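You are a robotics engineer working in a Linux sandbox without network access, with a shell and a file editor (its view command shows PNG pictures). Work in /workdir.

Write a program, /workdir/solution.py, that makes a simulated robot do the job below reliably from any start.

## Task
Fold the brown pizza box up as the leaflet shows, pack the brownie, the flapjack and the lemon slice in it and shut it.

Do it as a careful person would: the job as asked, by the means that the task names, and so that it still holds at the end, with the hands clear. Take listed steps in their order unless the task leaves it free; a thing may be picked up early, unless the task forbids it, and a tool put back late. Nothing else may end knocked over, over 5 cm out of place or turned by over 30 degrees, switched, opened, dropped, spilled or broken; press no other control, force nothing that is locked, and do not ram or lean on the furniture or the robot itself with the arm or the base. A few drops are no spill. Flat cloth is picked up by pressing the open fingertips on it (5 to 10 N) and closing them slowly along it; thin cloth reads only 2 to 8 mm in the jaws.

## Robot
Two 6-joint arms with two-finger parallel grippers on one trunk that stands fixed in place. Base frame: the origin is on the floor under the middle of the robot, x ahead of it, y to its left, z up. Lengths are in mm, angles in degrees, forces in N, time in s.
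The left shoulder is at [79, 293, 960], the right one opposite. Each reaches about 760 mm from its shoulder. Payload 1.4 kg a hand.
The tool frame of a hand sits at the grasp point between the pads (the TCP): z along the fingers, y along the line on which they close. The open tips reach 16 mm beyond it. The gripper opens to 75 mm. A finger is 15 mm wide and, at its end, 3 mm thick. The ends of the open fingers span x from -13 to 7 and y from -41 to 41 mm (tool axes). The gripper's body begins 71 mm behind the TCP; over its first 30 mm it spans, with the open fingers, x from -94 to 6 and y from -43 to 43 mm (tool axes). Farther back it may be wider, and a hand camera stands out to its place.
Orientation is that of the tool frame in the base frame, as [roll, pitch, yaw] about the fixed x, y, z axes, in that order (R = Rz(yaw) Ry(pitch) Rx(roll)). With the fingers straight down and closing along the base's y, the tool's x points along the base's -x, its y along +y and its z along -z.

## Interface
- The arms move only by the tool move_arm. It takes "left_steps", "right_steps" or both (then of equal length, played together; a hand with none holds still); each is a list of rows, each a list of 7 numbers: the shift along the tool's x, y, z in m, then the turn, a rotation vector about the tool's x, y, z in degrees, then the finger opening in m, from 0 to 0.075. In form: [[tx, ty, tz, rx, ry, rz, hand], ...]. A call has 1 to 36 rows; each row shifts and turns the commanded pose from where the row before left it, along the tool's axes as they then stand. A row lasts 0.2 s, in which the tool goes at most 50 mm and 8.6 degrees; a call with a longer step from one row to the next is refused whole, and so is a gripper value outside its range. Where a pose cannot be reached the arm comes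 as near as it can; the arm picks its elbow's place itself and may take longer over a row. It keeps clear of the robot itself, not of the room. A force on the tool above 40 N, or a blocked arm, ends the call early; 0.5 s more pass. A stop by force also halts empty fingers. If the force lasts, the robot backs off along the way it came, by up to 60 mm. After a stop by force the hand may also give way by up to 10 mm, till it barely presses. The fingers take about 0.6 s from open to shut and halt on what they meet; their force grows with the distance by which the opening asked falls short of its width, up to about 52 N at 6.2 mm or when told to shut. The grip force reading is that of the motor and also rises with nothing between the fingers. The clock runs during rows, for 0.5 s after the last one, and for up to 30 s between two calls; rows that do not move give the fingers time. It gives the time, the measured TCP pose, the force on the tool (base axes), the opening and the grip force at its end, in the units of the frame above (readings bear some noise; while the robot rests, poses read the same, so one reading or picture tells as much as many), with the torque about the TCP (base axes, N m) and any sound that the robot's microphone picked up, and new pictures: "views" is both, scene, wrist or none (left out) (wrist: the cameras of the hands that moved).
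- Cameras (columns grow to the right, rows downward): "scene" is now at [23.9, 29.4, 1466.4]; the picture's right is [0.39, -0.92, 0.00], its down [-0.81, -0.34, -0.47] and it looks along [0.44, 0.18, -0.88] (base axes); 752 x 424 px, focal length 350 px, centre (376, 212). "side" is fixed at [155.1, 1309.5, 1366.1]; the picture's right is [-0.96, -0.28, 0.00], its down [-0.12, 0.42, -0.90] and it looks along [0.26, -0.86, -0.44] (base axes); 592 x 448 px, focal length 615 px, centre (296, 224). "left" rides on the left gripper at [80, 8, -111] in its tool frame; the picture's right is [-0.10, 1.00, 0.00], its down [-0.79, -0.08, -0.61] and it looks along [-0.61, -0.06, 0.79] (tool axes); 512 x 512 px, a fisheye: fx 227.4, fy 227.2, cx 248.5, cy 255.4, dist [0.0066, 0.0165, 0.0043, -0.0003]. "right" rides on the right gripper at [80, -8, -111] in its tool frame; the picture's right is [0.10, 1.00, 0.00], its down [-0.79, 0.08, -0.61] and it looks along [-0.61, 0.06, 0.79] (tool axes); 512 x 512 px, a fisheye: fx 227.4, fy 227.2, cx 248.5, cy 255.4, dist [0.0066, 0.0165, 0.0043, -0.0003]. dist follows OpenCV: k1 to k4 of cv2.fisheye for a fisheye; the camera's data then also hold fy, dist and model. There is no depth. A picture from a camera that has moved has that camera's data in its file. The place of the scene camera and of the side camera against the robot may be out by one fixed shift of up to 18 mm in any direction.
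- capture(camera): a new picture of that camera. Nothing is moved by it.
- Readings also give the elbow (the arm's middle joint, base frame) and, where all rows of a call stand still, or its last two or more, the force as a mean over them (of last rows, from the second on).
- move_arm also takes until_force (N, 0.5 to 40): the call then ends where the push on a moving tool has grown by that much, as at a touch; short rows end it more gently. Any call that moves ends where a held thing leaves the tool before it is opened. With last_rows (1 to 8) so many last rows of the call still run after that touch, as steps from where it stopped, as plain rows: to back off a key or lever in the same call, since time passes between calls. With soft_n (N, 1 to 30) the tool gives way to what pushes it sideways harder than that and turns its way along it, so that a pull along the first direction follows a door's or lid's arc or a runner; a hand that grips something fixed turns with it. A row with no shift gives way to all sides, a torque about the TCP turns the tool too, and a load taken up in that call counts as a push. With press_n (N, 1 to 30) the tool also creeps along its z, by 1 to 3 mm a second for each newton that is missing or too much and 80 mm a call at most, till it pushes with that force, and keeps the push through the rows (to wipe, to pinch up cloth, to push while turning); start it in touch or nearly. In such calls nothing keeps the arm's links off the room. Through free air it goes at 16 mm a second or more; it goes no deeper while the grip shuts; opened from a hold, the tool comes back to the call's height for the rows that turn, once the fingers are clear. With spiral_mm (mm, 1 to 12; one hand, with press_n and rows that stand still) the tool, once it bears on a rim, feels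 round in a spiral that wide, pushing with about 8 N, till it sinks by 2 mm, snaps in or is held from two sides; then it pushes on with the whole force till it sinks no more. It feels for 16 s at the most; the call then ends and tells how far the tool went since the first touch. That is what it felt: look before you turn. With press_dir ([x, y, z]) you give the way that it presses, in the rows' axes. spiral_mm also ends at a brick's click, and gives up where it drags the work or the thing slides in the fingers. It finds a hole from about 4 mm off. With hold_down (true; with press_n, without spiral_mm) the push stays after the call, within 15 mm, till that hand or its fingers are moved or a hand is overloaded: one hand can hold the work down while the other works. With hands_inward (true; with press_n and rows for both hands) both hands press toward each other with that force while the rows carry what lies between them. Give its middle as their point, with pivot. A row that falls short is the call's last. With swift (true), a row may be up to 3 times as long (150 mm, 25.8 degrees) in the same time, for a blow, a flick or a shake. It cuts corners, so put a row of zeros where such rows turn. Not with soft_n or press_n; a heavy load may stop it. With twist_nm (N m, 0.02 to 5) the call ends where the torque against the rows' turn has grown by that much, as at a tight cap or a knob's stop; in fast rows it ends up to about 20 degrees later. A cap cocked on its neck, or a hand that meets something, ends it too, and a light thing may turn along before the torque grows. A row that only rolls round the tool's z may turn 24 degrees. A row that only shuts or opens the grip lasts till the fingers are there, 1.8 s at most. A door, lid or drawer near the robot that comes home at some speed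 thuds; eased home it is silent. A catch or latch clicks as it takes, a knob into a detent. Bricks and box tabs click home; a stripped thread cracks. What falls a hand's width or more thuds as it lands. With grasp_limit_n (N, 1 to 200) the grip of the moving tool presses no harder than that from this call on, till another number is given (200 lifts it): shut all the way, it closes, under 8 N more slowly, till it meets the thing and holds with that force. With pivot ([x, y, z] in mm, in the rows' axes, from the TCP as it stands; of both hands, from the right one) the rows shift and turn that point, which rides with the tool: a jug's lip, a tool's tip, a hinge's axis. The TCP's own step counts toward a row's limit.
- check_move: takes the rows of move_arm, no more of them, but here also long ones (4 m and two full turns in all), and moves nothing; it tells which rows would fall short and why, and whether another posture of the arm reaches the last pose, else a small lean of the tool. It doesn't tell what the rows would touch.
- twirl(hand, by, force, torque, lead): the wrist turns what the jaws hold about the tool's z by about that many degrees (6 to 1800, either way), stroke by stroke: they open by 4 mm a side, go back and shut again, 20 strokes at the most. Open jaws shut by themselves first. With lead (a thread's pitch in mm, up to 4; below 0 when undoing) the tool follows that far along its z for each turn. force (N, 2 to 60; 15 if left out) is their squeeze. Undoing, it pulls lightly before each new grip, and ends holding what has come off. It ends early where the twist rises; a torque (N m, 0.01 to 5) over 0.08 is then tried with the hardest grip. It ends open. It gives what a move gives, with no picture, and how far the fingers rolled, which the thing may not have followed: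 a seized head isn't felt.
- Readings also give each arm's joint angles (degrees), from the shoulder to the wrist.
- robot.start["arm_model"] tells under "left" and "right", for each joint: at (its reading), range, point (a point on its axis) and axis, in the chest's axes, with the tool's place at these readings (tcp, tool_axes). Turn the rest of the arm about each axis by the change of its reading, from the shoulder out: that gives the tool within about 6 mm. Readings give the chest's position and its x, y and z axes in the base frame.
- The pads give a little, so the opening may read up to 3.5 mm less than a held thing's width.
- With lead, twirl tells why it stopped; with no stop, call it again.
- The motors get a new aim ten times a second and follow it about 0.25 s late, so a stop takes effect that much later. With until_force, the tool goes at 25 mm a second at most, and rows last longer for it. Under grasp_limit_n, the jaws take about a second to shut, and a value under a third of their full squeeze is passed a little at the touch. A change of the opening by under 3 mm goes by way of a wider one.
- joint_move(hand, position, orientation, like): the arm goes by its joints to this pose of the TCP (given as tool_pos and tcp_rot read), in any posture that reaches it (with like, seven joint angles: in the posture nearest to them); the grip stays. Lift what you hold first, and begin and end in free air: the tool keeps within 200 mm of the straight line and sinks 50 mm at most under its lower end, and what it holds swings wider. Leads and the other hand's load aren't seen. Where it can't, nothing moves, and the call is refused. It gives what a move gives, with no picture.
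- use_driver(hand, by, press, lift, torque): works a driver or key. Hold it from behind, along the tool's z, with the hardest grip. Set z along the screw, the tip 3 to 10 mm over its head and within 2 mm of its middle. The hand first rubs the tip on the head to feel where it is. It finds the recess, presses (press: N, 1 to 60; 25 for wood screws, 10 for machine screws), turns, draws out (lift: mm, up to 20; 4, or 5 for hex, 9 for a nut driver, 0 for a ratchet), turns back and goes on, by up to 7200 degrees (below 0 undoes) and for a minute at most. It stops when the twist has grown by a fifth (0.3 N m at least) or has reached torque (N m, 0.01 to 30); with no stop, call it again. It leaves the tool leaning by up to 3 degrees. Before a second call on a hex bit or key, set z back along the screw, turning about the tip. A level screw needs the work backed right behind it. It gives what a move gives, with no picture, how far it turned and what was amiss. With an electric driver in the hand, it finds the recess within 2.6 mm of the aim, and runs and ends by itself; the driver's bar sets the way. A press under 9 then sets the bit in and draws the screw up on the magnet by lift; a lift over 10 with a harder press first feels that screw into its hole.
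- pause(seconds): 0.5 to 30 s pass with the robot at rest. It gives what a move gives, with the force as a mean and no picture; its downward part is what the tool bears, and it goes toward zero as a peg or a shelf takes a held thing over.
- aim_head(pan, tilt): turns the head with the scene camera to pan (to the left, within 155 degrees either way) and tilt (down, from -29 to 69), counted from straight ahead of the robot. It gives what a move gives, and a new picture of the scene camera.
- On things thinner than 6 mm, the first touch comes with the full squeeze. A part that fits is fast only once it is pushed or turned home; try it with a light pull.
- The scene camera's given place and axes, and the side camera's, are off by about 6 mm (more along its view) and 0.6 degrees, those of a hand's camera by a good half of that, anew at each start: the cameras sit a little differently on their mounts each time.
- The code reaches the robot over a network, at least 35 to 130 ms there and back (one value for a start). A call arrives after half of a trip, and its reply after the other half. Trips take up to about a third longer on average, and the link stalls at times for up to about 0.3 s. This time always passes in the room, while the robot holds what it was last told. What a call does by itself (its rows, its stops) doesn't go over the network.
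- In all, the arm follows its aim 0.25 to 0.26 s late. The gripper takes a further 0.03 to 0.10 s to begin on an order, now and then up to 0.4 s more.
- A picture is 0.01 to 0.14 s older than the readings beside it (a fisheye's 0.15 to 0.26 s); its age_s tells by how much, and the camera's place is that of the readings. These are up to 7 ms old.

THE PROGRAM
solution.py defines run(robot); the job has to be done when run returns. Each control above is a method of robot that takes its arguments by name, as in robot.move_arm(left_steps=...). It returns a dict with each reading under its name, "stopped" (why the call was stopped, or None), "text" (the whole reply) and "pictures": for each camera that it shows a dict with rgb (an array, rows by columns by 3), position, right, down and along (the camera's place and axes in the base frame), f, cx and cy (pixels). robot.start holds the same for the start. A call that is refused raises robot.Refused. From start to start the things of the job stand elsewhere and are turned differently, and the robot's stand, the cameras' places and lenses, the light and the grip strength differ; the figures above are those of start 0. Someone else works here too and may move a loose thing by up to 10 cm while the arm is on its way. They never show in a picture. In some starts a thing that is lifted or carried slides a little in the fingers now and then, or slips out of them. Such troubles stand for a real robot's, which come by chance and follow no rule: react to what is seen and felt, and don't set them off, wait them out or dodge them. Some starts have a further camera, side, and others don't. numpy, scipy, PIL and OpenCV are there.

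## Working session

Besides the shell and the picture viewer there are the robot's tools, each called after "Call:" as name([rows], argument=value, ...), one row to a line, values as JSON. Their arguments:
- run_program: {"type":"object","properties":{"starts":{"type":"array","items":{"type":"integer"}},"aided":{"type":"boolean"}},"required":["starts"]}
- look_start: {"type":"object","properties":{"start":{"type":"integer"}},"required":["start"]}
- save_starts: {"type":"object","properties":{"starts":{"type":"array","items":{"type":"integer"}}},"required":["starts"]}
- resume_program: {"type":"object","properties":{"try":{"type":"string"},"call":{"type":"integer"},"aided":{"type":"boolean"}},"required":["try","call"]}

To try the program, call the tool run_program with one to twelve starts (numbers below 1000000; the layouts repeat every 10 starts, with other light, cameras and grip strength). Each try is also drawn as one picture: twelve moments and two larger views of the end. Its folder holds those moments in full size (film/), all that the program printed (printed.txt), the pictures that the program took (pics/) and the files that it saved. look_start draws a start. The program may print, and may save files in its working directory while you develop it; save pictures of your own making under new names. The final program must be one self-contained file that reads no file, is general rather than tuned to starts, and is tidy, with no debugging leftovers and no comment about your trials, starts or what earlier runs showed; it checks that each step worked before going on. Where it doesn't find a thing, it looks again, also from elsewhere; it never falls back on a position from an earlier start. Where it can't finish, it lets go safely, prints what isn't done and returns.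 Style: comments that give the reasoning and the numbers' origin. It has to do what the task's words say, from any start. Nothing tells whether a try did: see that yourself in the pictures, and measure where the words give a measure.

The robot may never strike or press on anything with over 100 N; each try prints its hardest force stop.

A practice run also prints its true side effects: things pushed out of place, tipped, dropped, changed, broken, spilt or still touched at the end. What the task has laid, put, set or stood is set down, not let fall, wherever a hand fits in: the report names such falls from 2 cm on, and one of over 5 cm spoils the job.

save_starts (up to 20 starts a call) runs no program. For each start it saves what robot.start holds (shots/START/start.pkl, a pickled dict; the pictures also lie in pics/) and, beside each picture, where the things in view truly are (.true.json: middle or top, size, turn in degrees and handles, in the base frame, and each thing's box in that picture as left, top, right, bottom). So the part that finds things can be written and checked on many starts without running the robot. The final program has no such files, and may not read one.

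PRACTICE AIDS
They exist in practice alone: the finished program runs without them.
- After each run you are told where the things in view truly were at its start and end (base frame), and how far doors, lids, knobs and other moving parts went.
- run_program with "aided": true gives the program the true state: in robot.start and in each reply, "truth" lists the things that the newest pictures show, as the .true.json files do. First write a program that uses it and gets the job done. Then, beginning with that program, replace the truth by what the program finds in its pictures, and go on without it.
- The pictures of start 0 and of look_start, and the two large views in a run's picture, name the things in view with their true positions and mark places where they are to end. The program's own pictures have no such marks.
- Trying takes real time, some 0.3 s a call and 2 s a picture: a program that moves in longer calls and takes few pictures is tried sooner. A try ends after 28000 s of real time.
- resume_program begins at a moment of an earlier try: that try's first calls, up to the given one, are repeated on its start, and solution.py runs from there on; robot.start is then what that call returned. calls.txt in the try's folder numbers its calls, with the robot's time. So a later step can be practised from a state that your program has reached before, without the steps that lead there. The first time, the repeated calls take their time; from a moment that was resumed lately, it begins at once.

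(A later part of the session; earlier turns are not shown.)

```bash
cd /workdir/dev; cat g_lid.py
```

```text
# ---------------------------------------------------------------- the lid

class Lidder(Folder):
    holding = False

    def take_wall(self, z=18.5):
        if not self.holding:
            self.grip_wall(z)
            self.holding = True

    def leave_wall(self):
        p, R = self.arms['right'].aim
        self.move(right=Way(p, R, 35), rest=3)
        self.move(right=Way(p + 70 * UP, R))
        self.holding = False

    def withdraw(self):
        if self.holding and self.box.rock and self.arms['right'].opening > 5:
            self.move(right=self.carried(self.box.place, 0, speed=5))
        self.holding, self.box.rock = False, 0.0
        super().withdraw()

    def carried(self, place, rock, **more):
        """The right hand's pose once it has taken the box to a place."""
        (p, R), box = self.arms['right'].aim, self.box.moved(place).rocked(rock)
        return Way(box.at(*self.box.local(p)), box.R @ self.box.R.T @ R, **more)

    def carry(self, *place, rock=0.0):
        """Slides the box by its front wall, and rocks it forward to bring the lid higher."""
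        box = self.box
        n = int(max(box.distance(place) / 12, abs(rock - box.rock) / 2)) + 2
        self.move(right=[self.carried(x[:3], x[3]) for x in np.linspace((*box.place, box.rock), (*place, rock), n)[1:]])
        self.box = box.moved(place).rocked(rock)
        if self.arms['right'].opening < 5:
            self.holding, self.box.rock = False, 0.0
            raise Failed('the box slipped out of the fingers')

    def high_way(self, x, y):
        """The left hand above the half-raised lid."""
        p = vec(x, y, 1030)
        return Way(p, hand_axes('left', p, 32), 75, free=True)

    def look_at_lid(self, *unsure):
        """Sees the lid from the side, with the left hand's camera."""
        for x, y in ((330, 290), (350, 340), (330, 230)):
            self.move(left=self.high_way(x, y), rest=2)
            box = self.fit_box([self.hand_view('left')], unsure)
            if box:
                self.box = box
                versus(self, 'lid')   #D
                return
        raise Failed('the lid is not where it was')

    def behind_lid(self, back, lid, reach, off=0.0, force=0.0, **more):
        """The left fingers on the lid's outer face, so far from its crease. While the lid is low,
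        its edge rides on their sloping back."""
        box, slope = self.box, back + lid
        p, P = box.moved(back=back, lid=lid).point('lid', 0, 149.5 + reach, -FACE - np.interp(slope, (10, 50, 85), (19, 9, 2)) - off)
        return Way(p, fold_axes(box, 'back', np.interp(slope, (40, 90, 160), (-45, -38, -45)), -1, -15), 0, push=force * P[:, 2], **more)

    def raise_lid(self):
        """The lid's own crease may take half of the bend, so the fingers go ever deeper behind the lid as it rises."""
        box = self.box

        def way(back, lid, **more):
            return self.behind_lid(back, lid, np.interp(back + lid, (10, 40, 90), (208, 200, 140)), **more)
        # Below 10 degrees the slanting hand would meet the table, so the box is rocked to lift the lid's edge over it.
        back, lid = max(box.angles['back'] - 4, 10), max(box.angles['lid'], 0)
        first, out = way(back, lid, speed=15), box.R[:, 1]
        level, rocked = (self.carried(box.place, rock, speed=5) for rock in (0, np.clip(0.6 * (back + 6 - box.angles['back']), 0, 10)))
        self.move(left=[Way(first.p + 50 * out + 80 * UP, first.R, 0, free=True), Way(first.p + 50 * out, first.R)], right=rocked)
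        self.move(left=first)
        self.move(left=[way(t, max(t / 6, lid), speed=12) for t in np.linspace(back, 90, 18)[1:]] + [way(90, t) for t in (20, 25)], right=level)
        where(self, 'left', 'lid up'); show(self, '', 'left')   #D
        self.call('pause', seconds=10)
        last = way(35, 8, off=15)
        self.move(left=[way(t, t / 5) for t in range(80, 39, -10)] + [last, Way(last.p + 40 * out + 60 * UP, last.R)])

    def slope(self):
        return self.box.angles['back'] + self.box.angles['lid']

    def raise_back(self):
        def step():
            self.park('left')
            self.take_wall()
            self.carry(420, 95, 8)
            self.raise_lid()
            self.box.angles.update(back=36, lid=8)
        self.insist('raising the back wall', lambda: self.slope() > 36, step, lambda: self.look_at_lid('back'))
        mark(self, 'J')   #D

    def bend(self, way, come, first, until, rests):
        """Pinches a flap of the lid, turns it well past its place and holds it there till the crease has set."""
        self.move(left=[way(t, 48, 60, free=t == come[0]) for t in come])
        self.settle('left', within=2)
        self.move(left=way(first))
        self.move(left=way(first, gap=0), rest=4)
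        fingers(self, 'left', 'pinched'); show(self, '', 'left')   #D
        if self.arms['left'].opening < 0.6:
            self.move(left=[way(first, gap=40), way(first, 48)])
            return False
        self.move(left=[way(t, twist=0.25) for t in np.linspace(first, until, 17)[1:]])
        fingers(self, 'left', 'over'); show(self, '', 'left')   #D
        self.call('pause', seconds=8)
        self.move(left=[way(t) for t in np.linspace(until, rests, 8)[1:]])
        self.move(left=way(rests, gap=38), rest=3)
        self.move(left=way(rests, 50))
        return True

    def fold_wing(self, name, slope, come):
        self.take_wall()
        self.carry(440, 30, 45, rock=np.clip(slope - self.slope(), 0, 18))
        self.look_at_lid()
        box, first = self.box, self.box.angles[name]

        def way(t, out=0.0, gap=None, twist=0.0, **more):
            C, A, O, _ = crease(box, name, 55)
            along = box.point('lid', 0, 0)[1][:, 1]
            d = turn(A * t) @ O
            R = frame(-along * cosd(22) - d * sind(22), -d)
            return Way(C + 33 * d - out * R[:, 2], R, gap, twist=twist * A, **more)
        if self.bend(way, [t for t in come if t > first] + [first], first, 153, 90):
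            box.angles[name] = 89

    def fold_flap(self):
        self.take_wall()
        self.carry(435, 95, -12, rock=np.clip(47 - self.slope(), 0, 10))
        self.look_at_lid()
        box, first = self.box, self.box.angles['flap'] + 10

        def way(t, out=0.0, gap=None, twist=0.0, **more):
            C, A, O, _ = crease(box.moved(back=box.angles['back'] - np.interp(t, (50, 110), (0, 10))), 'flap', -20)
            d = turn(A * t) @ O
            return Way(C + (16 + out) * d, frame(-d, -A) @ turn((0, -30, 0)), gap, twist=twist * A, **more)
        if self.bend(way, [first], first, 130, 70):
            box.angles['flap'] = 68

    def fold_lid_edges(self):
        for name, rests, step in (('wing+', 89, lambda: self.fold_wing('wing+', 47, ())),
                                  ('wing-', 89, lambda: self.fold_wing('wing-', 58, (75, 50, 25))), ('flap', 68, self.fold_flap)):
            self.insist('folding the lid\'s ' + name[:4], lambda: self.box.angles[name] > rests - 16, step, lambda: self.look_at_lid(name))
            self.box.angles[name] = rests      # surer than the picture, which shows it nearly edge-on
            mark(self, name)   #D

    def stop_way(self, tilt, z, gap, off=0.0):
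        box = self.box
        R = fold_axes(box, 'back', tilt, -1, -18)
        return Way(box.at(-10, -98 - off, z) + gap / 2 * turn(box.R[:, 0] * tilt) @ box.R[:, 1], R, gap)

    def lower_lid(self):
        box, stop = self.box, self.stop_way

        def behind(back, lid, **more):
            return self.behind_lid(back, lid, np.interp(back + lid, (95, 125), (158, 95)), **more)
        back, lid = box.angles['back'], box.angles['lid']
        first = behind(back, lid, off=25)
        self.move(left=[Way(first.p + 35 * box.R[:, 1] + 45 * UP, first.R, 0, free=True), first])
        self.move(left=[behind(t, lid + (t - back) / 6, force=min((t - back) / 10, 1.7)) for t in np.linspace(back, 90, 10)])
        where(self, 'left', 'up'); show(self, '', 'left')   #D
        # The right hand turns out of the lid's way about its outer finger, which stays as a stop.
        self.holding = False
        self.move(right=[stop(0, 27, 30), stop(5, 42, 36), stop(25, 44, 36), stop(48, 44, 36)])
        self.move(left=[behind(90, t, force=2.0) for t in np.linspace(lid + 15, 55, 6)])
        where(self, 'left', 'half'); show(self, '', 'right'); mark(self, 'N')   #D

    def tuck(self):
        box, stop = self.box, self.stop_way
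        X, Y = box.R[:, 0], box.R[:, 1]
        right = self.arms['right']

        def astride(lid, flap, **more):
            """The right fingers astride the lid's front edge: one on the lid, one on the flap."""
            now = box.moved(back=90, lid=lid, flap=flap)
            upper = now.point('lid', 0, 333 - 30, -FACE - 1)[0]
            lower = now.point('flap', 0, 333 + 34, -FACE - 1)[0]
            return Way((upper + lower) / 2, frame(-np.cross(X, upper - lower), -X) @ turn((0, -22, 0)),
                       np.linalg.norm(upper - lower), **more)
        self.move(right=[stop(48, 48, 36, 20), stop(45, 70, 50, 70)])
        self.move(left=self.behind_lid(90, 60, 95, force=2.2))
        flap = box.angles['flap']
        w = astride(63, flap)
        self.move(right=[Way(w.p - 45 * w.R[:, 2] - 40 * Y, w.R, w.gap), Way(w.p - 30 * w.R[:, 2], w.R)])
        self.settle('right', within=2)
        self.hand_view('right')   #D
        self.move(right=astride(63, flap, speed=8, push=-1.2 * UP))
        fingers(self, 'right', 'astride'); show(self, '', 'right')   #D
        p, R = self.arms['left'].aim
        fence, F = box.at(0, 96.6 + FACE + 7, 25), fold_axes(box, 'back', -5, -1, -10)
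        self.move(left=[Way(p + 30 * UP, R), Way(fence + 30 * Y + 70 * UP, F), Way(fence + 20 * Y, F), Way(fence, F, speed=6, push=-Y)])
        where(self, 'left', 'fence'); show(self, '', 'right'); mark(self, 'O')   #D
        fence, push, brace = self.arms['left'].pose()[0], -1.2 * UP, -Y
        steps = [(63, t) for t in np.linspace(flap, 118, 7)[1:]] + [(63, 118), (67, 118), (71, 116), (75, 113), (78, 110), (80, 108)]
        for lid, t in steps:
            self.move(right=astride(lid, t, push=push, speed=6), left=Way(fence, F, push=brace - (push @ Y) * Y))
            LOG('   ', lid, round(t), 'push', push @ box.R, 'miss', self.miss('right') @ box.R, 'L', self.miss('left') @ box.R); show(self, '', 'right')   #D
            push = push - 0.7 * right.force_for(self.miss('right'))
            push = push * min(1, 13 / np.linalg.norm(push))
            brace = brace - 0.5 * self.arms['left'].force_for(self.miss('left'))
        fingers(self, 'right', 'in'); mark(self, 'P')   #D
        # The lower finger steps back; the upper one pushes the lid home.
        w = astride(81, 108)
        tip = w.p + w.gap / 2 * w.R[:, 1] * np.sign(w.R[:, 1] @ Y)
        R = fold_axes(box, 'back', 15, -1, -20)
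        off = 28 * R[:, 1] * np.sign(R[:, 1] @ Y)
        self.move(right=Way(tip - off, R, 56, push=-3 * UP, speed=6), left=Way(fence, F, push=-2 * Y))
        fingers(self, 'right', 'free'); show(self, '', 'right')   #D
        tip[2] = TABLE + 56
        self.move(right=[Way(tip - off, R, push=-4 * UP, speed=6), Way(tip - off, R, push=-8 * UP)])
        fingers(self, 'right', 'home'); show(self, '', 'right')   #D
        self.call('pause', seconds=10)
        self.move(left=[Way(fence + 15 * Y, F), Way(fence + 25 * Y + 100 * UP, F)])
        self.move(right=[Way(tip - off, R), Way(tip - off + 100 * UP, R, speed=10)])
        box.angles.update(back=90, lid=90, flap=90)

    def shut(self):
        def step():
            self.take_wall(27)
            self.carry(max(420, self.edge + 105), 90, 5)
            self.look_at_lid()
            self.lower_lid()
            self.tuck()
            self.park(*HANDS)
        self.insist('shutting the lid', lambda: self.slope() > 172, step, lambda: self.look_at_lid('back'), 1)
```

```bash
cd /workdir/dev; cat h_cake.py; cat z_dev.py; cat dry
```

```text
# ---------------------------------------------------------------- the cakes

GRASP = 8          # the fingers' ends above a cake's underside: the arm may be 4 mm off
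LEAN = 10          # more, and the fingers' sloping backs would meet the far wall inside the box
OFF = 12           # for the same reason a cake is held so far from its middle, toward the camera
PACK_PLACE = (420, 15, 22)
SLOTS = (68, -54, 0)      # where the cakes go, from the box's middle toward the lid; the front leaves room for the flap


def cake_axes(yaw):
    """Jaws across a cake whose length lies along `yaw`; the camera is at the end that `yaw` points from."""
    return frame(-UP, -heading(yaw)) @ turn((0, -LEAN, 0))


def cake_grip(place, yaw, z):
    return vec(*place[:2], TABLE + z) - OFF * heading(yaw), cake_axes(yaw)


def patch(place, length=CAKE[0], width=CAKE[1]):
    """A rectangle on the table."""
    return place[:2] + np.array(whole([(length / 2, -width / 2), (length / 2, width / 2)])) @ turn(UP * place[2])[:2, :2].T


def apart(a, b):
    """The gap between two convex patches of the table, each given by its points; below 0 if they overlap."""
    return max((q @ edges[:, :2].T + edges[:, 2]).min(0).max() for edges, q in ((ConvexHull(a).equations, b), (ConvexHull(b).equations, a)))


def footprint(box):
    return np.concatenate(box.corners())[:, :2]


class Packer(Lidder):
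    taken = None       # the pose in which the right hand took the cake that it holds
    packed = ()        # the cakes that have been given a slot

    def grasp_yaw(self, x, y, yaw):
        """Of the two ways round to take a cake, the one that leaves more room, and that room: to the joints'
        limits, or from the hand's camera (110 mm behind the tip) to the robot's own stand."""
        def room(a):
            return min(x - (110 + OFF) * cosd(a) - 200, *(self.arms['right'].solve(*cake_grip((x, y), a, z))[1] for z in (5, 86)))
        best = max(yaw, yaw + 180, key=room)
        return best, room(best)

    def out_of_reach(self, name):
        return self.grasp_yaw(*self.cakes[name].place)[1] < 12

    def cake_in(self, view, cake, within):
        """The cake as a picture shows it, if it lies within so many mm of where it is thought to be."""
        seen, score = search(cake, view, vec(*within), np.arange(-90, 90, 10))
        LOG('   cake', cake.name, '%.2f' % score)   #D
        least = 0.5 if cake.floor == TABLE else 0.25      # in the box, a wall may hide a part of it
        return refine(seen, [view], {'place': (10, 10, 10)}, (4, 2, 1.5)) if score > least else None

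    def find_cake(self, name):
        """Looks for a cake on the whole table: with the scene camera, then with the right hand's."""
        low, high = vec(self.edge, self.end), vec(780, 330)
        anywhere = Cake(name, *(low + high) / 2, 0)
        self.park('right')
        cake = self.cake_in(self.scene_view(), anywhere, (high - low) / 2)
        for x, y in ((400, -200), (550, -150), (420, 0)):
            if not cake:
                self.move(right=self.look_way('right', vec(x, y, TABLE + 200)), rest=2)
                cake = self.cake_in(self.hand_view('right'), anywhere, (high - low) / 2)
        if not cake:
            raise Failed('the %s is nowhere to be seen' % name)
        self.cakes[name] = cake
        versus(self, 'found', cake)   #D

    def hover(self, name, way_for):
        """Brings the right hand over a cake, and follows it if the hand's camera shows it elsewhere."""
        for _ in range(3):
            cake = self.cakes[name]
            self.move(right=way_for(cake.place), rest=2)
            seen = self.cake_in(self.hand_view('right'), cake, (130, 130))
            if not seen:
                raise Failed('the %s is not where it was' % name)
            self.cakes[name] = seen
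            versus(self, 'hover', seen)   #D
            if seen.distance(cake.place) < 20:
                break
        return self.cakes[name].place

    def draw(self, name, goal):
        """Presses lightly on a cake that is too far off to be lifted, and draws it nearer."""
        def over(place):
            p = vec(*place[:2], TABLE + 80)
            return Way(p, hand_axes('right', p, self.least_lean('right', [p], 90), 0, 90), 0, free=True)
        place, z = self.hover(name, over), self.cakes[name].floor + CAKE[2]
        points = np.linspace((*place[:2], z), (*goal[:2], z), 9)
        lean = self.least_lean('right', [points[0] + 40 * UP], 90)
        axes = [hand_axes('right', p, lean, 0, 90) for p in points]
        points = [p + lowest(R) * UP for p, R in zip(points, axes)]
        self.move(right=Way(points[0] + 10 * UP, axes[0], speed=20))
        self.settle('right', within=2)
        self.move(right=[Way(points[0], axes[0], speed=4), Way(points[0], axes[0], push=-3 * UP)])
        self.move(right=[Way(p, R, push=3 * (0.5 * unit(p - o) - UP), speed=15) for p, o, R in zip(points[1:], points, axes[1:])])
        where(self, 'right', 'drawn')   #D
        self.move(right=[Way(points[-1], axes[-1]), Way(points[-1] + 70 * UP, axes[-1])])

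    def lift(self, name):
        def over(place, z=86, **more):
            return Way(*cake_grip(place, self.grasp_yaw(*place)[0], z), 64, **more)
        arm, place = self.arms['right'], self.hover(name, lambda place: over(place, free=True))
        self.move(right=[over(place, 60), over(place, 36)])
        self.settle('right', within=2)
        self.move(right=[over(place, GRASP + 6, speed=12), over(place, GRASP, speed=3)])
        self.settle('right', within=1.5)
        where(self, 'right', 'round')   #D
        self.play({'right': [(arm.told, 0.0)]}, rest=6, grasp_limit_n=12)
        fingers(self, 'right', 'cake')   #D
        self.taken = arm.aim
        if not 35 < arm.opening < 44:
            raise Failed('the fingers did not get the %s across its width' % name)
        self.move(right=[Way(arm.aim[0] + 12 * UP, arm.aim[1], speed=6), Way(arm.aim[0] + 80 * UP, arm.aim[1], speed=22)], rest=2, carrying=True)

    def bring_over(self, p, R):
        """Carries a cake at a height where it clears the box's walls (58 mm) by 2 cm."""
        self.move(right=Way((*p[:2], TABLE + 88), R, speed=30, free=True), rest=2, carrying=True)
        self.settle('right', within=2)

    def set_down(self, p, R):
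        self.move(right=[Way(p + 7 * UP, R, speed=12), Way(p, R, speed=3), Way(p, R, push=-1.2 * UP)], carrying=True)
        fingers(self, 'right', 'laid')   #D
        self.let_go()

    def let_go(self):
        arm = self.arms['right']
        self.play({'right': [(arm.told, max(50.0, arm.opening + 5))]}, rest=3, grasp_limit_n=200)
        self.taken = None
        self.move(right=Way(arm.aim[0] + 30 * UP, arm.aim[1], speed=12))

    def withdraw(self):
        """A cake that is still in the fingers goes back to where it was taken from."""
        arm = self.arms['right']
        if self.taken and 35 < arm.opening < 44:
            p, R = arm.pose()
            self.move(right=Way((*p[:2], TABLE + 88), R, speed=15))
            self.bring_over(*self.taken)
            self.set_down(*self.taken)
        elif self.taken:
            self.let_go()
        super().withdraw()

    def free_spot(self, name, keep_out, drawn):
        """A place for a cake where the fingers get round it, as near the table's corner as can be, so
        that there is room for the next. One that is drawn keeps its turn and needs a free way."""
        cake = self.cakes[name]
        others = [c.place for n, c in self.cakes.items() if n != name]
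        spots = [vec(x, y, yaw) for x in np.arange(self.edge + 35, 560, 10) for y in np.arange(-290, -140, 10)
                 for yaw in ([cake.place[2]] if drawn else (90, 0))]
        for spot in sorted(spots, key=lambda s: cake.distance(s) if drawn else s[0] + 0.5 * abs(s[1] + 230) - s[2] / 3):
            ground = patch(spot)
            way = np.r_[ground, patch(cake.place)]
            if ((ground.min(0) > (self.edge + 10, self.end + 6)).all() and apart(ground, keep_out) > (0 if drawn else 15)
                    and all(apart(patch(spot, 104, 68), patch(other, 104, 68)) > 0 for other in others)
                    and not (drawn and any(apart(way, patch(other)) < 4 for other in others))
                    and self.grasp_yaw(*spot)[1] > (22 if drawn else 15)):
                return spot

    def clear_cakes(self):
        """Moves any cake aside that lies where the box will be slid and folded."""
        places = np.linspace(self.sides_place(), np.add(EARS_PLACE, (0, -15, 0)), 4)
        keep_out = np.concatenate([footprint(Box(*place)) for place in places])
        self.park(*HANDS)
        for name in CAKES:
            self.find_cake(name)
        for _ in range(8):
            names = sorted((n for n, c in self.cakes.items() if apart(patch(c.place), keep_out) < 6), key=lambda n: self.cakes[n].place[0])
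            plans = [(n, self.out_of_reach(n), self.free_spot(n, keep_out, self.out_of_reach(n))) for n in names]
            plans = [plan for plan in plans if plan[2] is not None]
            LOG('clear', names, plans)   #D
            if not plans:
                return
            name, far, spot = plans[0]
            try:
                if far:
                    self.draw(name, spot)
                else:
                    self.lift(name)
                    p, R = cake_grip(spot, self.grasp_yaw(*spot)[0], GRASP)
                    self.bring_over(p, R)
                    self.set_down(p, R)
            except Failed as why:
                print('moving the %s aside: %s' % (name, why))
                LOG('!!', why)   #D
            self.withdraw()
            self.find_cake(name)

    def in_box(self, name):
        """A cake's place in the box's frame, or None if it lies outside."""
        x, y, _ = self.box.local(vec(*self.cakes[name].place[:2], TABLE))
        return (x, y) if max(abs(x), abs(y)) < 80 else None

    def lay(self, name, y):
        """Puts the held cake across the box. A last look tells whether it has slid along the fingers, or the box has moved."""
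        for _ in range(3):
            box = self.box
            self.bring_over(box.at(-22, y, 0), cake_axes(box.place[2]))
            view, (p, R) = self.hand_view('right'), self.arms['right'].pose()
            self.box = self.seen_in(view)
            if self.box.distance(box.place) < 15:
                break
        along = np.arange(10, 100)
        own = sample(view.coloured(name), view.pixels(p - GRASP * UP + along[:, None] * unit(R[:, 0] * (1, 1, 0))))
        slid = along[np.cumsum(2 * own - 1).argmax()] - CAKE[0] / 2
        LOG('   slid', slid)   #D
        if abs(slid + OFF) > 22:
            raise Failed('the %s has slid in the fingers' % name)
        # Beyond x = -12 the fingers' sloping backs would meet the far wall.
        p, R = self.box.at(min(slid - 4, -12), y, FACE + GRASP), cake_axes(self.box.place[2])
        self.move(right=Way(p + 62 * UP, R, speed=10), carrying=True)
        self.settle('right', within=3)
        self.set_down(p, R)
        self.cakes[name] = Cake(name, *(p - slid * self.box.R[:, 0])[:2], self.box.place[2], TABLE + CARD)

    def shove(self, name, slot):
        """The open fingers need room beside a cake, so the last way to the front or the back wall is a push."""
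        (x, y), s, R = self.in_box(name), np.sign(slot), cake_axes(self.box.place[2])

        def way(y, z, **more):
            return Way(self.box.at(min(x, -12), y, FACE + z), R, **more)
        if self.arms['right'].aim[0][2] > TABLE + 60:
            self.move(right=way(y - 34 * s, 80, gap=0, free=True))
        self.move(right=[way(y - 34 * s, 38, gap=0), way(y - 34 * s, 9, speed=12), way(slot - 24 * s, 9, speed=5),
                         way(slot - 42 * s, 9), way(slot - 42 * s, 38)])

    def look_for(self, name):
        """Looks into the box for a cake, then round the table."""
        view = self.look(hand='right')
        seen = self.cake_in(view, Cake(name, *self.box.place, TABLE + CARD), (72, 72))
        if seen:
            self.cakes[name] = seen
            versus(self, 'inside', seen)   #D
        if not (seen and self.in_box(name)):
            self.find_cake(name)

    def in_the_way(self, name):
        """Whether the lid's wings or its flap, which come down 85 mm from the middle, would land on a cake."""
        corners = self.box.local(np.c_[patch(self.cakes[name].place), np.full(4, TABLE)])
        return abs(corners[:, 0]).max() > 82 or corners[:, 1].min() < -84

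    def pack_one(self, name, slot):
        def short():
            return np.sign(slot) * (slot - self.in_box(name)[1]) > 12

        def step():
            if not self.in_box(name):
                if self.out_of_reach(name):
                    spot = self.free_spot(name, footprint(self.box), True)
                    return self.draw(name, vec(430, -200) if spot is None else spot)
                middle = np.mean([(self.in_box(n) or (0, 0))[1] for n in CAKES if n != name])
                self.lift(name)
                self.lay(name, 36 * np.sign(slot) or middle)
            elif self.in_the_way(name):
                return self.draw(name, self.box.at(-4, max(self.in_box(name)[1], SLOTS[1] + 4), 0))
            if slot:
                self.shove(name, slot)
            self.move(right=Way(self.arms['right'].aim[0] + 50 * UP, self.arms['right'].aim[1]))
        self.insist('packing the ' + name, lambda: self.in_box(name) and not short() and not self.in_the_way(name),
                    step, lambda: self.look_for(name), 6)

    def pack(self):
        def step():
            self.take_wall()
            self.carry(*PACK_PLACE)
            self.leave_wall()
            self.park(*HANDS)
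        self.insist('bringing the box to the cakes', lambda: self.box.distance(PACK_PLACE) < 30, step, lambda: self.look(hand='right'))
        for name in CAKES:
            if name not in self.packed:
                self.find_cake(name)
        mark(self, 'M')   #D
        for k, slot in enumerate(SLOTS):
            if k == len(self.packed):      # the nearest goes first, which makes room for drawing the far ones in
                self.packed += (min((n for n in CAKES if n not in self.packed),
                                    key=lambda n: (self.out_of_reach(n), np.hypot(*(self.cakes[n].place[:2] - (430, -200))))),)
            self.pack_one(self.packed[k], slot)
        mark(self, 'M1')   #D


import pickle, base64, traceback, time
np.set_printoptions(precision=1, suppress=True, linewidth=220, legacy='1.25')
_log = None
def LOG(*a):
    global _log
    if _log is None: _log = open('log.txt', 'w')
    print(*[round(float(x), 1) if isinstance(x, (float, np.floating)) else vec(*x) if isinstance(x, tuple) else x for x in a], file=_log, flush=True)
TRUE_NAMES = {'left side': 'side-', 'right side': 'side+', 'left front ear': 'front ear-', 'right front ear': 'front ear+',
              'left back ear': 'back ear-', 'right back ear': 'back ear+', 'front wall': 'front', 'wall top': 'top',
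              'inner wall': 'inner', 'back wall': 'back', 'lid': 'lid', 'lid flap': 'flap', 'left lid wing': 'wing-', 'right lid wing': 'wing+'}
class Counted:
    def __init__(s, robot, n):
        s._r, s.n, s.start, s.Refused, s.truth, s.fresh, s.truths = robot, n, robot.start, robot.Refused, {}, set(), {}
        s.take(robot.start)
    def take(s, r):
        if r.get('truth'):
            s.fresh = set()
            for t in r['truth']:
                n = t['name'].replace('brown pizza box', '').strip() or 'box'
                n = TRUE_NAMES.get(n, n); s.truth[n] = t; s.fresh.add(n)
    def __getattr__(s, k):
        f = getattr(s._r, k)
        def g(**a):
            r = f(**a); s.n += 1; s.take(r); s.pic = r.get('pictures')
            ex = [l for l in r['text'].split('\n') if not l.startswith(('left_', 'right_', 'time_s', 'chest', 'head', 'left joints', 'right joints'))]
            ex = [l for l in ex if not l.startswith('stops so far')]
            if ex and k == 'move_arm': LOG('   #', s.n, ex)
            if r.get('stopped') and 'held thing' not in r['stopped']: LOG('   ##', [l for l in r['text'].split('\n') if 'joint angles' in l or 'tool_pos' in l or 'contact_force' in l or 'gap' in l])
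            return r
        return g
FILM = False
def show(j, tag='', cam=None, always=False):
    """logs the truth"""
    r = j.robot
    if not (FILM or always): return
    if cam: j.call('capture', camera=cam)
    b = r.truth.get('box')
    LOG('T', r.n, tag, b and (b['centre'], b['yaw'], b['tilt']).__repr__(), {n: t['now'] for n, t in r.truth.items() if 'now' in t and n in r.fresh and abs(t['now']) > .5 and (FILM or n in ('front', 'top', 'inner'))})
def where(j, h, tag=''):
    a = j.arms[h]
    LOG(' ', j.robot.n, tag, h[0], 'at', j.box.local(a.pose()[0]), 'miss', j.miss(h) @ j.box.R, 'F', a.force @ j.box.R, 'gap', a.opening)
def plain(v):
    if isinstance(v, (Arm, Thing)): return ('OBJ', type(v).__name__, plain(v.__dict__))
    if isinstance(v, dict): return {k: plain(x) for k, x in v.items()}
    return v
def obj(v):
    if isinstance(v, tuple) and len(v) == 3 and isinstance(v[0], str) and v[0] == 'OBJ':
        o = object.__new__(globals()[v[1]]); o.__dict__.update(obj(v[2])); return o
    if isinstance(v, dict): return {k: obj(x) for k, x in v.items()}
    return v
def mark(j, name):
    d = {k: v for k, v in j.__dict__.items() if k not in ('robot', 'last')}
    pickle.dump((j.robot.n, plain(d), j.robot.truth), open('mark_%s.pkl' % name.replace(' ', '_'), 'wb'))
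    LOG('== MARK', name, 'call', j.robot.n, 't', j.last['time_s'])
def keep(j, view, cam):
    r = j.robot
    pickle.dump((cam, view.p, view.R, {k: cv2.imencode('.png', np.ascontiguousarray(v))[1] if k == 'rgb' else v for k, v in r.pic[cam].items()}, plain(j.box), plain(j.cakes), {n: r.truth[n] for n in r.fresh}, getattr(j, 'gauge', None)), open('view_%03d.pkl' % r.n, 'wb'))
def gauge(j):
    t = j.robot.truth.get('box')
    if t:
        j.gauge = (j.box.place.copy(), vec(*t['centre'][:2], t['yaw']))
        LOG('gauge', j.gauge[0] - j.gauge[1], 'edges', j.edge, j.end, 'scene', j.scene is not None, 'fingers', *[a.fingers for a in j.arms.values()])
def true_place(g, t):
    a, b = g
    return vec(*(a[:2] + turn(UP * (a[2] - b[2]))[:2, :2] @ (t['centre'][:2] - b[:2])), t['yaw'] + a[2] - b[2])
def versus(j, tag, cake=None):
    r = j.robot
    if cake is not None:
        e = (cake.place - true_place(j.gauge, r.truth[cake.name]) + (0, 0, 90)) if cake.name in r.fresh else None
        LOG('V', r.n, tag, cake.name, cake.place, 'err', None if e is None else vec(e[0], e[1], e[2] % 180 - 90)); return
    LOG('V', r.n, tag, j.box.place, 'err', j.box.place - true_place(j.gauge, r.truth['box']) if 'box' in r.fresh else None,
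        ' '.join('%s %.0f/%s' % (n.replace('back ear', 'be').replace('front ear', 'fe'), a, round(r.truth[n]['now']) if n in r.fresh else '') for n, a in j.box.angles.items() if abs(a) > 1 or n in r.fresh and abs(r.truth[n]['now']) > 1))
def make(cls, robot):
    if RESUME is None: return cls(Counted(robot, 0))
    n, d, truth = pickle.loads(base64.b64decode(RESUME))
    j = cls(Counted(robot, n)); j.__dict__.update(obj(d))
    if 'longer' in d: j.edge, j.end, j.gauge = 245, -360, (vec(415 - 5.3, 106.6, .65), vec(415, 100, 0))
    j.robot.truth = {**truth, **j.robot.truth}
    return j
def fingers(j, h, tag):
    a = j.arms[h]; p, R = a.pose(); b = j.box; o = R[:, 1] * a.opening / 2
    LOG('  ', j.robot.n, tag, 'grip', j.last[h + '_grasp_force'], 'gap', a.opening, 'tips', b.local(p - o), b.local(p + o), 'F', a.force @ b.R)
#!/usr/bin/env python3
# dry [layouts]: runs solution.py against a robot that is always where it was aimed, with perfect eyes
import sys,os,pickle,json,traceback; sys.path.insert(0,'/workdir'); os.chdir('/workdir/tmp')
import solution as S, numpy as np
S.RESUME=None
for n in ('keep','versus','gauge','mark','where','fingers','show'): setattr(S,n,lambda *a,**k:None)
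def LOG(*a):
    if a and isinstance(a[0],str) and (a[0].startswith('!!') or 'Error' in a[0] or 'Failed' in a[0]): print(*a)
S.LOG=LOG
G=dict(S.__dict__); src=open('/workdir/dev/plan.py').read(); exec(src[src.index('def hull'):src.index('def fold_axes')]+src[src.index('def plate'):src.index('def path_balls')],G)
EDGE=[295,332,295,247,243,292,285,238,285,290]; END=[-360,-365,-464,-465,-360,-262,-415,-320,-350,-368]
def here(): return ' '.join([f'{f.name}:{f.lineno}' for f in traceback.extract_stack() if 'solution' in f.filename and f.name not in('move','orders','step','<dictcomp>','<lambda>','insist')][-2:])
def fs(): return {f.name for f in traceback.extract_stack()}
low={}; cur={}
def note(k,v,*more):
    if v<low.get(k,(99,))[0]: low[k]=(round(v),'L%d'%cur['L'],*more)
def call(self,name,**a):
    self.robot.n+=1
    for h,arm in self.arms.items():
        arm.q=arm.aim_q+S.PLAY*arm.way; arm.opening=arm.gap
        if arm.gap==0: arm.opening=40 if fs()&{'lift','set_down','bring_over','lay'} else 0 if 'press_roll' in fs() else 8 if h=='right' and fs()&{'grip_wall','roll_over','lock_roll','carry'} else 2
    self.heard+=' click' if 'press_roll' in here() else ''
    return {**cur['st'],'stopped':None}
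S.Body.call=call
o=S.Arm.order
def order(self,p,R,push):
    r=self.solve(p,R)[1]
    if r<12: note((self.hand,here()),r,p.round(),self.solve(p,R)[0].round())
    out=o(self,p,R,push)
    P,A,tcp,ax=S.links(self.hand,self.aim_q); J=np.c_[np.cross(A,(tcp-P)/1000),A]
    f=np.linalg.norm(np.linalg.solve(J,self.way*S.vec(.5,1.4,1.3,1,.9,.7)*S.STIFF+J@push)[:3])
    if f>PH: note(('phantom',self.hand,here()),-f,p.round(),self.aim_q.round())
    H=G['hull'](self.gap); z=(p+H[:,:3]@R.T)[:,2]-H[:,3]-S.TABLE
    k=np.argmin(np.where(H[:,2]<-40,z,99))
    if z[k]<25: note(('table',self.hand,here()),z[k],H[k],p.round())
    return out
PH=float(os.environ.get('PH',33))
S.Arm.order=order
op=S.Body.play
def play(self,orders,*a,**k):
    for i in range(0,max(len(o) for o in orders.values()),2):
        B={}
        for h,arm in self.arms.items():
            q,g=orders[h][min(i,len(orders[h])-1)] if h in orders else (arm.told,arm.gap)
            _,_,p,R=S.links(h,q); B[h]=G['balls'](h,p+R@S.TIP,R,g)[0]
        for tag,v,lim in (('apart',G['apart'](B['left'],B['right']),42),('plate',min(G['plate'](b[:27]) for b in B.values()),36)):
            if v<lim: note((tag,here()),v,'row',i)
    return op(self,orders,*a,**k)
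S.Body.play=play
E=S.Eyes
class V:
    def coloured(s,n): return None
    def pixels(s,P): return P
S.sample=lambda im,P: 1.*(np.arange(len(P))<29)
E.hand_view=E.scene_view=lambda *a:V()
E.seen_in=lambda s,v:s.box
def survey(self,postures):
    self.park(*S.HANDS); self.box=self.box or S.Box(*cur['T']['brown pizza box']); self.edge,self.end=EDGE[cur['L']],END[cur['L']]
    for hand,s in S.SIDE.items():
        for x,y,z,out,aside,roll in postures: self.move(**{hand:self.look_way(hand,self.box.at(0,0,z)+(x,s*y,0),out,s*aside,s*roll)})
        p,R=self.arms[hand].aim; self.move(**{hand:[S.Way(p+40*S.UP,R),self.park_way(hand)]})
E.survey=survey
def fit_box(self,views,unsure=(),**k):
    for n in unsure:
        if 'ear' in n: self.box.angles[n]=88
    return self.box
E.fit_box=fit_box
S.Folder.bears=lambda *a:True
def cake_in(self,view,cake,*a,**k): 
    c=cake.moved(cur['T'][cake.name]); return c
S.Packer.cake_in=cake_in
for fn in ('draw','lift','let_go','shove'):
    def wrap(fn=fn,f=getattr(S.Packer,fn)):
        def g(self,*a,**k):
            if fn=='let_go': p,R=self.arms['right'].aim; cur['T'][cur['held']]=S.vec(p[0]-12*R[0,0],p[1]-12*R[1,0],np.degrees(np.arctan2(R[1,0],R[0,0]))%180); cur['moves']+=' %s>%d,%d'%(cur['held'][0],p[0],p[1])
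            r=f(self,*a,**k)
            if fn=='draw': cur['T'][a[0]][:2]=a[1][:2]; cur['moves']+=' %s~%d,%d'%(a[0][0],*a[1][:2])
            if fn=='shove': cur['T'][a[0]][:2]=self.box.at(-8,a[1],0)[:2]
            if fn=='lift': cur['held']=a[0]
            return r
        setattr(S.Packer,fn,g)
    wrap()
BOX=[[458,228,-3.8],[496,136,1.7],[497,46,16.7],[457,71,22.4],[388.55,132.87,-11.05],[479,292,21],[492,44,18],[444,280,12],[457,251,-16.4],[522,115,9.3]]
for L in map(int,sys.argv[1:] or range(10)):
    T={}
    for k in (L,L+10):
        for f in ('scene','right','left'): T.update({t['name']:S.vec(*t['centre'][:2],t['yaw']) for t in json.load(open(f'/workdir/shots/{k}/pics/000_{f}.true.json'))['things'] if t['name'] in S.CAKES})
    T['brown pizza box']=BOX[L]
    cur.update(L=L,T=T,moves='',st=pickle.load(open(f'/workdir/shots/{L}/start.pkl','rb')))
    class Rb: start=cur['st']; Refused=KeyError
    S.run(Rb()); print(L,cur['moves'],flush=True)
for k,v in low.items(): print(*k,*v)
```

```bash
cd /workdir; ls dev_bak_072 | head -80 | tr '\n' ' '; for f in c_see.py d_job0.py f_fold.py g_lid.py; do diff dev_bak_072/$f dev/$f; done; cat dev/v6.py; cat sum; cat lg
```

```text
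a_core.py b_box.py base0.py c_see.py d_job0.py dry e.py e2.py e3.py f_fold.py g0.py g_lid.py geo.py h_cake.py kin.py kin0.py o1.py o10.py o11.py o12.py o13.py o14.py o15.py o16.py o2.py o3.py o4.py o5.py o6.py o7.py o8.py o9.py plan.py q_.py t1.py t2.py t3.py t4.py t5.py t6.py tr.py util.py v0.py v1.py v2.py v3.py v4.py vv.py vw z_dev.py 123c123
< def agreement(thing, views, only=None, reach=1.0):
---
> def agreement(thing, views, reach=1.0):
125c125
<     found = [Outline(thing, view, only).steps(reach) for view in views]
---
>     found = [Outline(thing, view).steps(reach) for view in views]
162c162
<              }.get(name, [{name: a} for a in range(0, 125, 3)])
---
>              }.get(name, [{name: a} for a in range(0, 88 if 'side' in name else 125, 3)])
165c165
<         hits, count = agreement(box, views, family(name), reach)
---
>         hits, count = agreement(box, views, reach=reach)
130c130,132
<         best, most = None, 0
---
>         best, most, angles = None, 0, self.box.angles
>         if angles['front'] < 80:      # till the roll holds them, standing sides may have been pushed outward
>             unsure = [n for n in ('side+', 'side-') if angles[n] > 40 and n not in unsure] + list(unsure)
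146c148
<     def look(self, *unsure, hand='left'):
---
>     def look(self, *unsure, hand='left', y=25.0):
149c151
<             self.move(**{hand: self.look_way(hand, self.box.at(0, 25 * SIDE[hand], 195) + shift)}, rest=2)
---
>             self.move(**{hand: self.look_way(hand, self.box.at(0, y * SIDE[hand], 195) + shift)}, rest=2)
213,214c213,215
<         for end, hand, rolls, pin in (('back ear', 'left', (-75, -100), ('right', (0, -82), 27)),
<                                       ('front ear', 'right', (90, 100), ('left', (0, 75), 20))):
---
>         # The check looks from the box's other end: from straight above, an ear is only a line.
>         for end, hand, rolls, pin, y in (('back ear', 'left', (-75, -100), ('right', (0, -82), 27), -60),
>                                          ('front ear', 'right', (90, 100), ('left', (0, 75), 20), 25)):
216c217
<                 return [(s, roll) for s, roll in zip('+-', rolls) if self.box.angles[end + s] < 75 or self.box.angles['side' + s] < 83]
---
>                 return [(s, roll) for s, roll in zip('+-', rolls) if self.box.angles[end + s] < 75 or self.box.angles['side' + s] < 80]
224a226
>                     self.box.angles.update({end + s: 88, 'side' + s: 85})
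227c229
<             self.insist('folding the ears in', lambda: not amiss(), step, lambda: self.look(end + '+', end + '-'))
---
>             self.insist('folding the ears in', lambda: not amiss(), step, lambda: self.look(end + '+', end + '-', y=y))
292,294c294,308
<         """Begins with the roll in the jaws, which tells exactly where it is. The shut fingers are then
<         set across its top and bear down till both tabs have clicked into their slots."""
<         arm, Y = self.arms['right'], self.box.R[:, 1]
---
>         """Begins with the roll in the jaws. The tabs lie over their slots only while it is squeezed, so the
>         fingers slide down it with a light grip, and their friction draws the inner wall down."""
>         arm = self.arms['right']
>         p, R = arm.pose()
>         high, low = vec(*p[:2], TABLE + 24), vec(*p[:2], TABLE + 4)
>         if p[2] < TABLE + 15:
>             self.move(right=Way(p, R, 26), rest=3)
>             self.move(right=Way(high, R, speed=8))
>             self.move(right=Way(high, R, 0), rest=4)
>         fingers(self, 'right', 'high'); show(self, '', 'right', True)   #D
>         self.move(right=Way(high, R, push=-18 * UP), rest=4)
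>         fingers(self, 'right', 'borne'); show(self, '', 'right', True)   #D
>         self.move(right=Way(low, R, push=-18 * UP, speed=4), rest=6, grasp_limit_n=16)
>         fingers(self, 'right', 'slid'); show(self, '', 'right', True)   #D
>         self.move(right=Way(low, R), rest=2)
296,298c310,321
<         top, across = vec(*p[:2], TABLE + 58) + Y, frame(-UP, -Y) @ turn((12, 0, 0))
<         self.move(right=Way(p, R, 45), rest=3)
<         self.move(right=[Way(top + 45 * UP, R), Way(top + 45 * UP, across, 0), Way(top + 8 * UP, across)])
---
>         self.move(right=Way(p, R, 45), rest=4, grasp_limit_n=200)
>         self.move(right=Way(vec(*p[:2], TABLE + 103), R))
>         show(self, 'open', 'right', True)   #D
>         if self.clicks() < 2:
>             self.press_roll(vec(*p[:2], TABLE + 58))
>         self.park('right')
> 
>     def press_roll(self, top):
>         """Sets the shut fingers across the roll's top and bears down, for tabs that have caught but not clicked."""
>         arm, Y = self.arms['right'], self.box.R[:, 1]
>         top, across = top + Y, frame(-UP, -Y) @ turn((12, 0, 0))
>         self.move(right=[Way(top + 45 * UP, across, 0), Way(top + 8 * UP, across)])
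305c328
<         for force in (12, 19, 25):
---
>         for force in (12, 19):
311d333
<         self.park('right')
332c354
<                 self.grip_wall(8)
---
>                 self.grip_wall(24)
333a356
>                 self.fold_ears()
20,22c20,22
<         if self.holding and self.box.rock:
<             self.carry(*self.box.place)
<         self.holding = False
---
>         if self.holding and self.box.rock and self.arms['right'].opening > 5:
>             self.move(right=self.carried(self.box.place, 0, speed=5))
>         self.holding, self.box.rock = False, 0.0
35a36,38
>         if self.arms['right'].opening < 5:
>             self.holding, self.box.rock = False, 0.0
>             raise Failed('the box slipped out of the fingers')
52a56,62
>     def behind_lid(self, back, lid, reach, off=0.0, force=0.0, **more):
>         """The left fingers on the lid's outer face, so far from its crease. While the lid is low,
>         its edge rides on their sloping back."""
>         box, slope = self.box, back + lid
>         p, P = box.moved(back=back, lid=lid).point('lid', 0, 149.5 + reach, -FACE - np.interp(slope, (10, 50, 85), (19, 9, 2)) - off)
>         return Way(p, fold_axes(box, 'back', np.interp(slope, (40, 90, 160), (-45, -38, -45)), -1, -15), 0, push=force * P[:, 2], **more)
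> 
53a64
>         """The lid's own crease may take half of the bend, so the fingers go ever deeper behind the lid as it rises."""
56,62c67,70
<         def way(back, lid, off=0.0, **more):
<             edge, P = box.moved(back=back, lid=lid).point('flap', 0, 378.8, -FACE)
<             tilt = np.clip(back + lid - 85, -45, -5)
<             R = fold_axes(box, 'back', tilt, -1, -20)
<             down = turn(box.R[:, 0] * tilt) @ -UP
<             return Way(edge + 25 * (down if back + lid < 80 else -P[:, 1]) + (off + 6) * np.cross(box.R[:, 0], down), R, 0, **more)
<         back, lid = max(box.angles['back'], 6), box.angles['lid']
---
>         def way(back, lid, **more):
>             return self.behind_lid(back, lid, np.interp(back + lid, (10, 40, 90), (208, 200, 140)), **more)
>         # Below 10 degrees the slanting hand would meet the table, so the box is rocked to lift the lid's edge over it.
>         back, lid = max(box.angles['back'] - 4, 10), max(box.angles['lid'], 0)
64c72
<         level, rocked = (self.carried(box.place, rock, speed=5) for rock in (0, 7 if back < 8 else 0))
---
>         level, rocked = (self.carried(box.place, rock, speed=5) for rock in (0, np.clip(0.6 * (back + 6 - box.angles['back']), 0, 10)))
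67c75
<         self.move(left=[way(t, max(t / 6, lid)) for t in np.linspace(back, 90, 18)[1:]] + [way(90, t) for t in (20, 25)], right=level)
---
>         self.move(left=[way(t, max(t / 6, lid), speed=12) for t in np.linspace(back, 90, 18)[1:]] + [way(90, t) for t in (20, 25)], right=level)
70,71c78,79
<         last = way(35, 8, 15)
<         self.move(left=[way(t, t / 5) for t in range(80, 39, -10)] + [last, Way(last.p + 70 * UP, last.R)])
---
>         last = way(35, 8, off=15)
>         self.move(left=[way(t, t / 5) for t in range(80, 39, -10)] + [last, Way(last.p + 40 * out + 60 * UP, last.R)])
133,135c141,144
<         for name, least, step in (('wing+', 75, lambda: self.fold_wing('wing+', 47, ())),
<                                   ('wing-', 75, lambda: self.fold_wing('wing-', 58, (75, 50, 25))), ('flap', 50, self.fold_flap)):
<             self.insist('folding the lid\'s ' + name[:4], lambda: self.box.angles[name] > least, step, lambda: self.look_at_lid(name))
---
>         for name, rests, step in (('wing+', 89, lambda: self.fold_wing('wing+', 47, ())),
>                                   ('wing-', 89, lambda: self.fold_wing('wing-', 58, (75, 50, 25))), ('flap', 68, self.fold_flap)):
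>             self.insist('folding the lid\'s ' + name[:4], lambda: self.box.angles[name] > rests - 16, step, lambda: self.look_at_lid(name))
>             self.box.angles[name] = rests      # surer than the picture, which shows it nearly edge-on
138,145d146
<     def behind_lid(self, back, lid, off=0.0, force=0.0, **more):
<         """The left fingers on the lid's outer face."""
<         box = self.box
<         p, P = box.moved(back=back, lid=lid).point('lid', 0, 149.5 + np.interp(back + lid, (95, 125), (158, 95)),
<                                                    -FACE - np.interp(back + lid, (50, 85), (9, 2)) - off)
<         tilt = np.interp(back + lid, (40, 90, 160), (-45, -38, -45))
<         return Way(p, fold_axes(box, 'back', tilt, -1, -15), 0, push=force * P[:, 2], **more)
< 
152c153,156
<         box, behind, stop = self.box, self.behind_lid, self.stop_way
---
>         box, stop = self.box, self.stop_way
> 
>         def behind(back, lid, **more):
>             return self.behind_lid(back, lid, np.interp(back + lid, (95, 125), (158, 95)), **more)
154c158
<         first = behind(back, lid, 25)
---
>         first = behind(back, lid, off=25)
177c181
<         self.move(left=self.behind_lid(90, 60, force=2.2))
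---
>         self.move(left=self.behind_lid(90, 60, 95, force=2.2))
# offline: scans on all looks of a batch
exec(open('vv.py').read().split("if __name__")[0])
import re,time
from multiprocessing import Pool
LOG=lambda *a:None
def one(a):
    run,n,stage=a
    v,b,c,t,g=kept(run,n); j=object.__new__(Eyes)
    if stage==4: un=[k for k in CREASES if 'ear' in k]; b=b.moved(**{k:t[k]['now'] for k in un if k in t})
    if stage==7: un=['wing+','wing-','flap']
    if stage==8: un=[]; b=b.moved(back=35,lid=10,flap=68,**{'wing+':89,'wing-':89})
    j.box=b; t0=time.time(); r=j.fit_box([v],un)
    if r is None: return run,n,None
    names=un+(['side+','side-'] if stage==4 else ['back','lid'])
    return run[-2:],n,stage,(r.place-true_place(g,t['box'])).round().tolist(),' '.join('%d/%s'%(r.angles[k],round(t[k]['now']) if k in t else '') for k in names),round(time.time()-t0,1)
jobs=[]
for d in sorted(glob.glob(f'/workdir/runs/{sys.argv[1]}_*')):
    st=0
    for l in open(d+'/log.txt'):
        m=re.search(r'MARK K(\d+)',l)
        if m: st=int(m[1])
        m=re.match(r'V (\d+) (look|lid)',l)
        if m and st==int(sys.argv[2]):
            n=int(m[1])
            while not glob.glob(f'{d}/view_{n:03d}.pkl'): n-=1
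            jobs.append((d.split('/')[-1],n,st))
for r in Pool(4).map(one,jobs[::int(sys.argv[3])]): print(*r)
#!/bin/bash
cd /workdir; for d in runs/$1_*; do echo "${d#runs/} $(grep MARK $d/log.txt|tail -1 | cut -c9-)"; grep -E '^!!|Failed |Failed:|Error' $d/log.txt | grep -v 'raise Failed' | cut -c1-${2:-150} | uniq -c; done
#!/bin/bash
# lg RUN_start [width] [all]
f=$(ls -d /workdir/runs/*$1* | tail -1)/log.txt
sed "s/  */ /g; s/\[ /[/g; s/ \]/]/g; s/'//g; s/\.0\b//g; s/back ear/be/g; s/front ear/fe/g; s/: / /g" $f | cut -c1-${2:-200}
```

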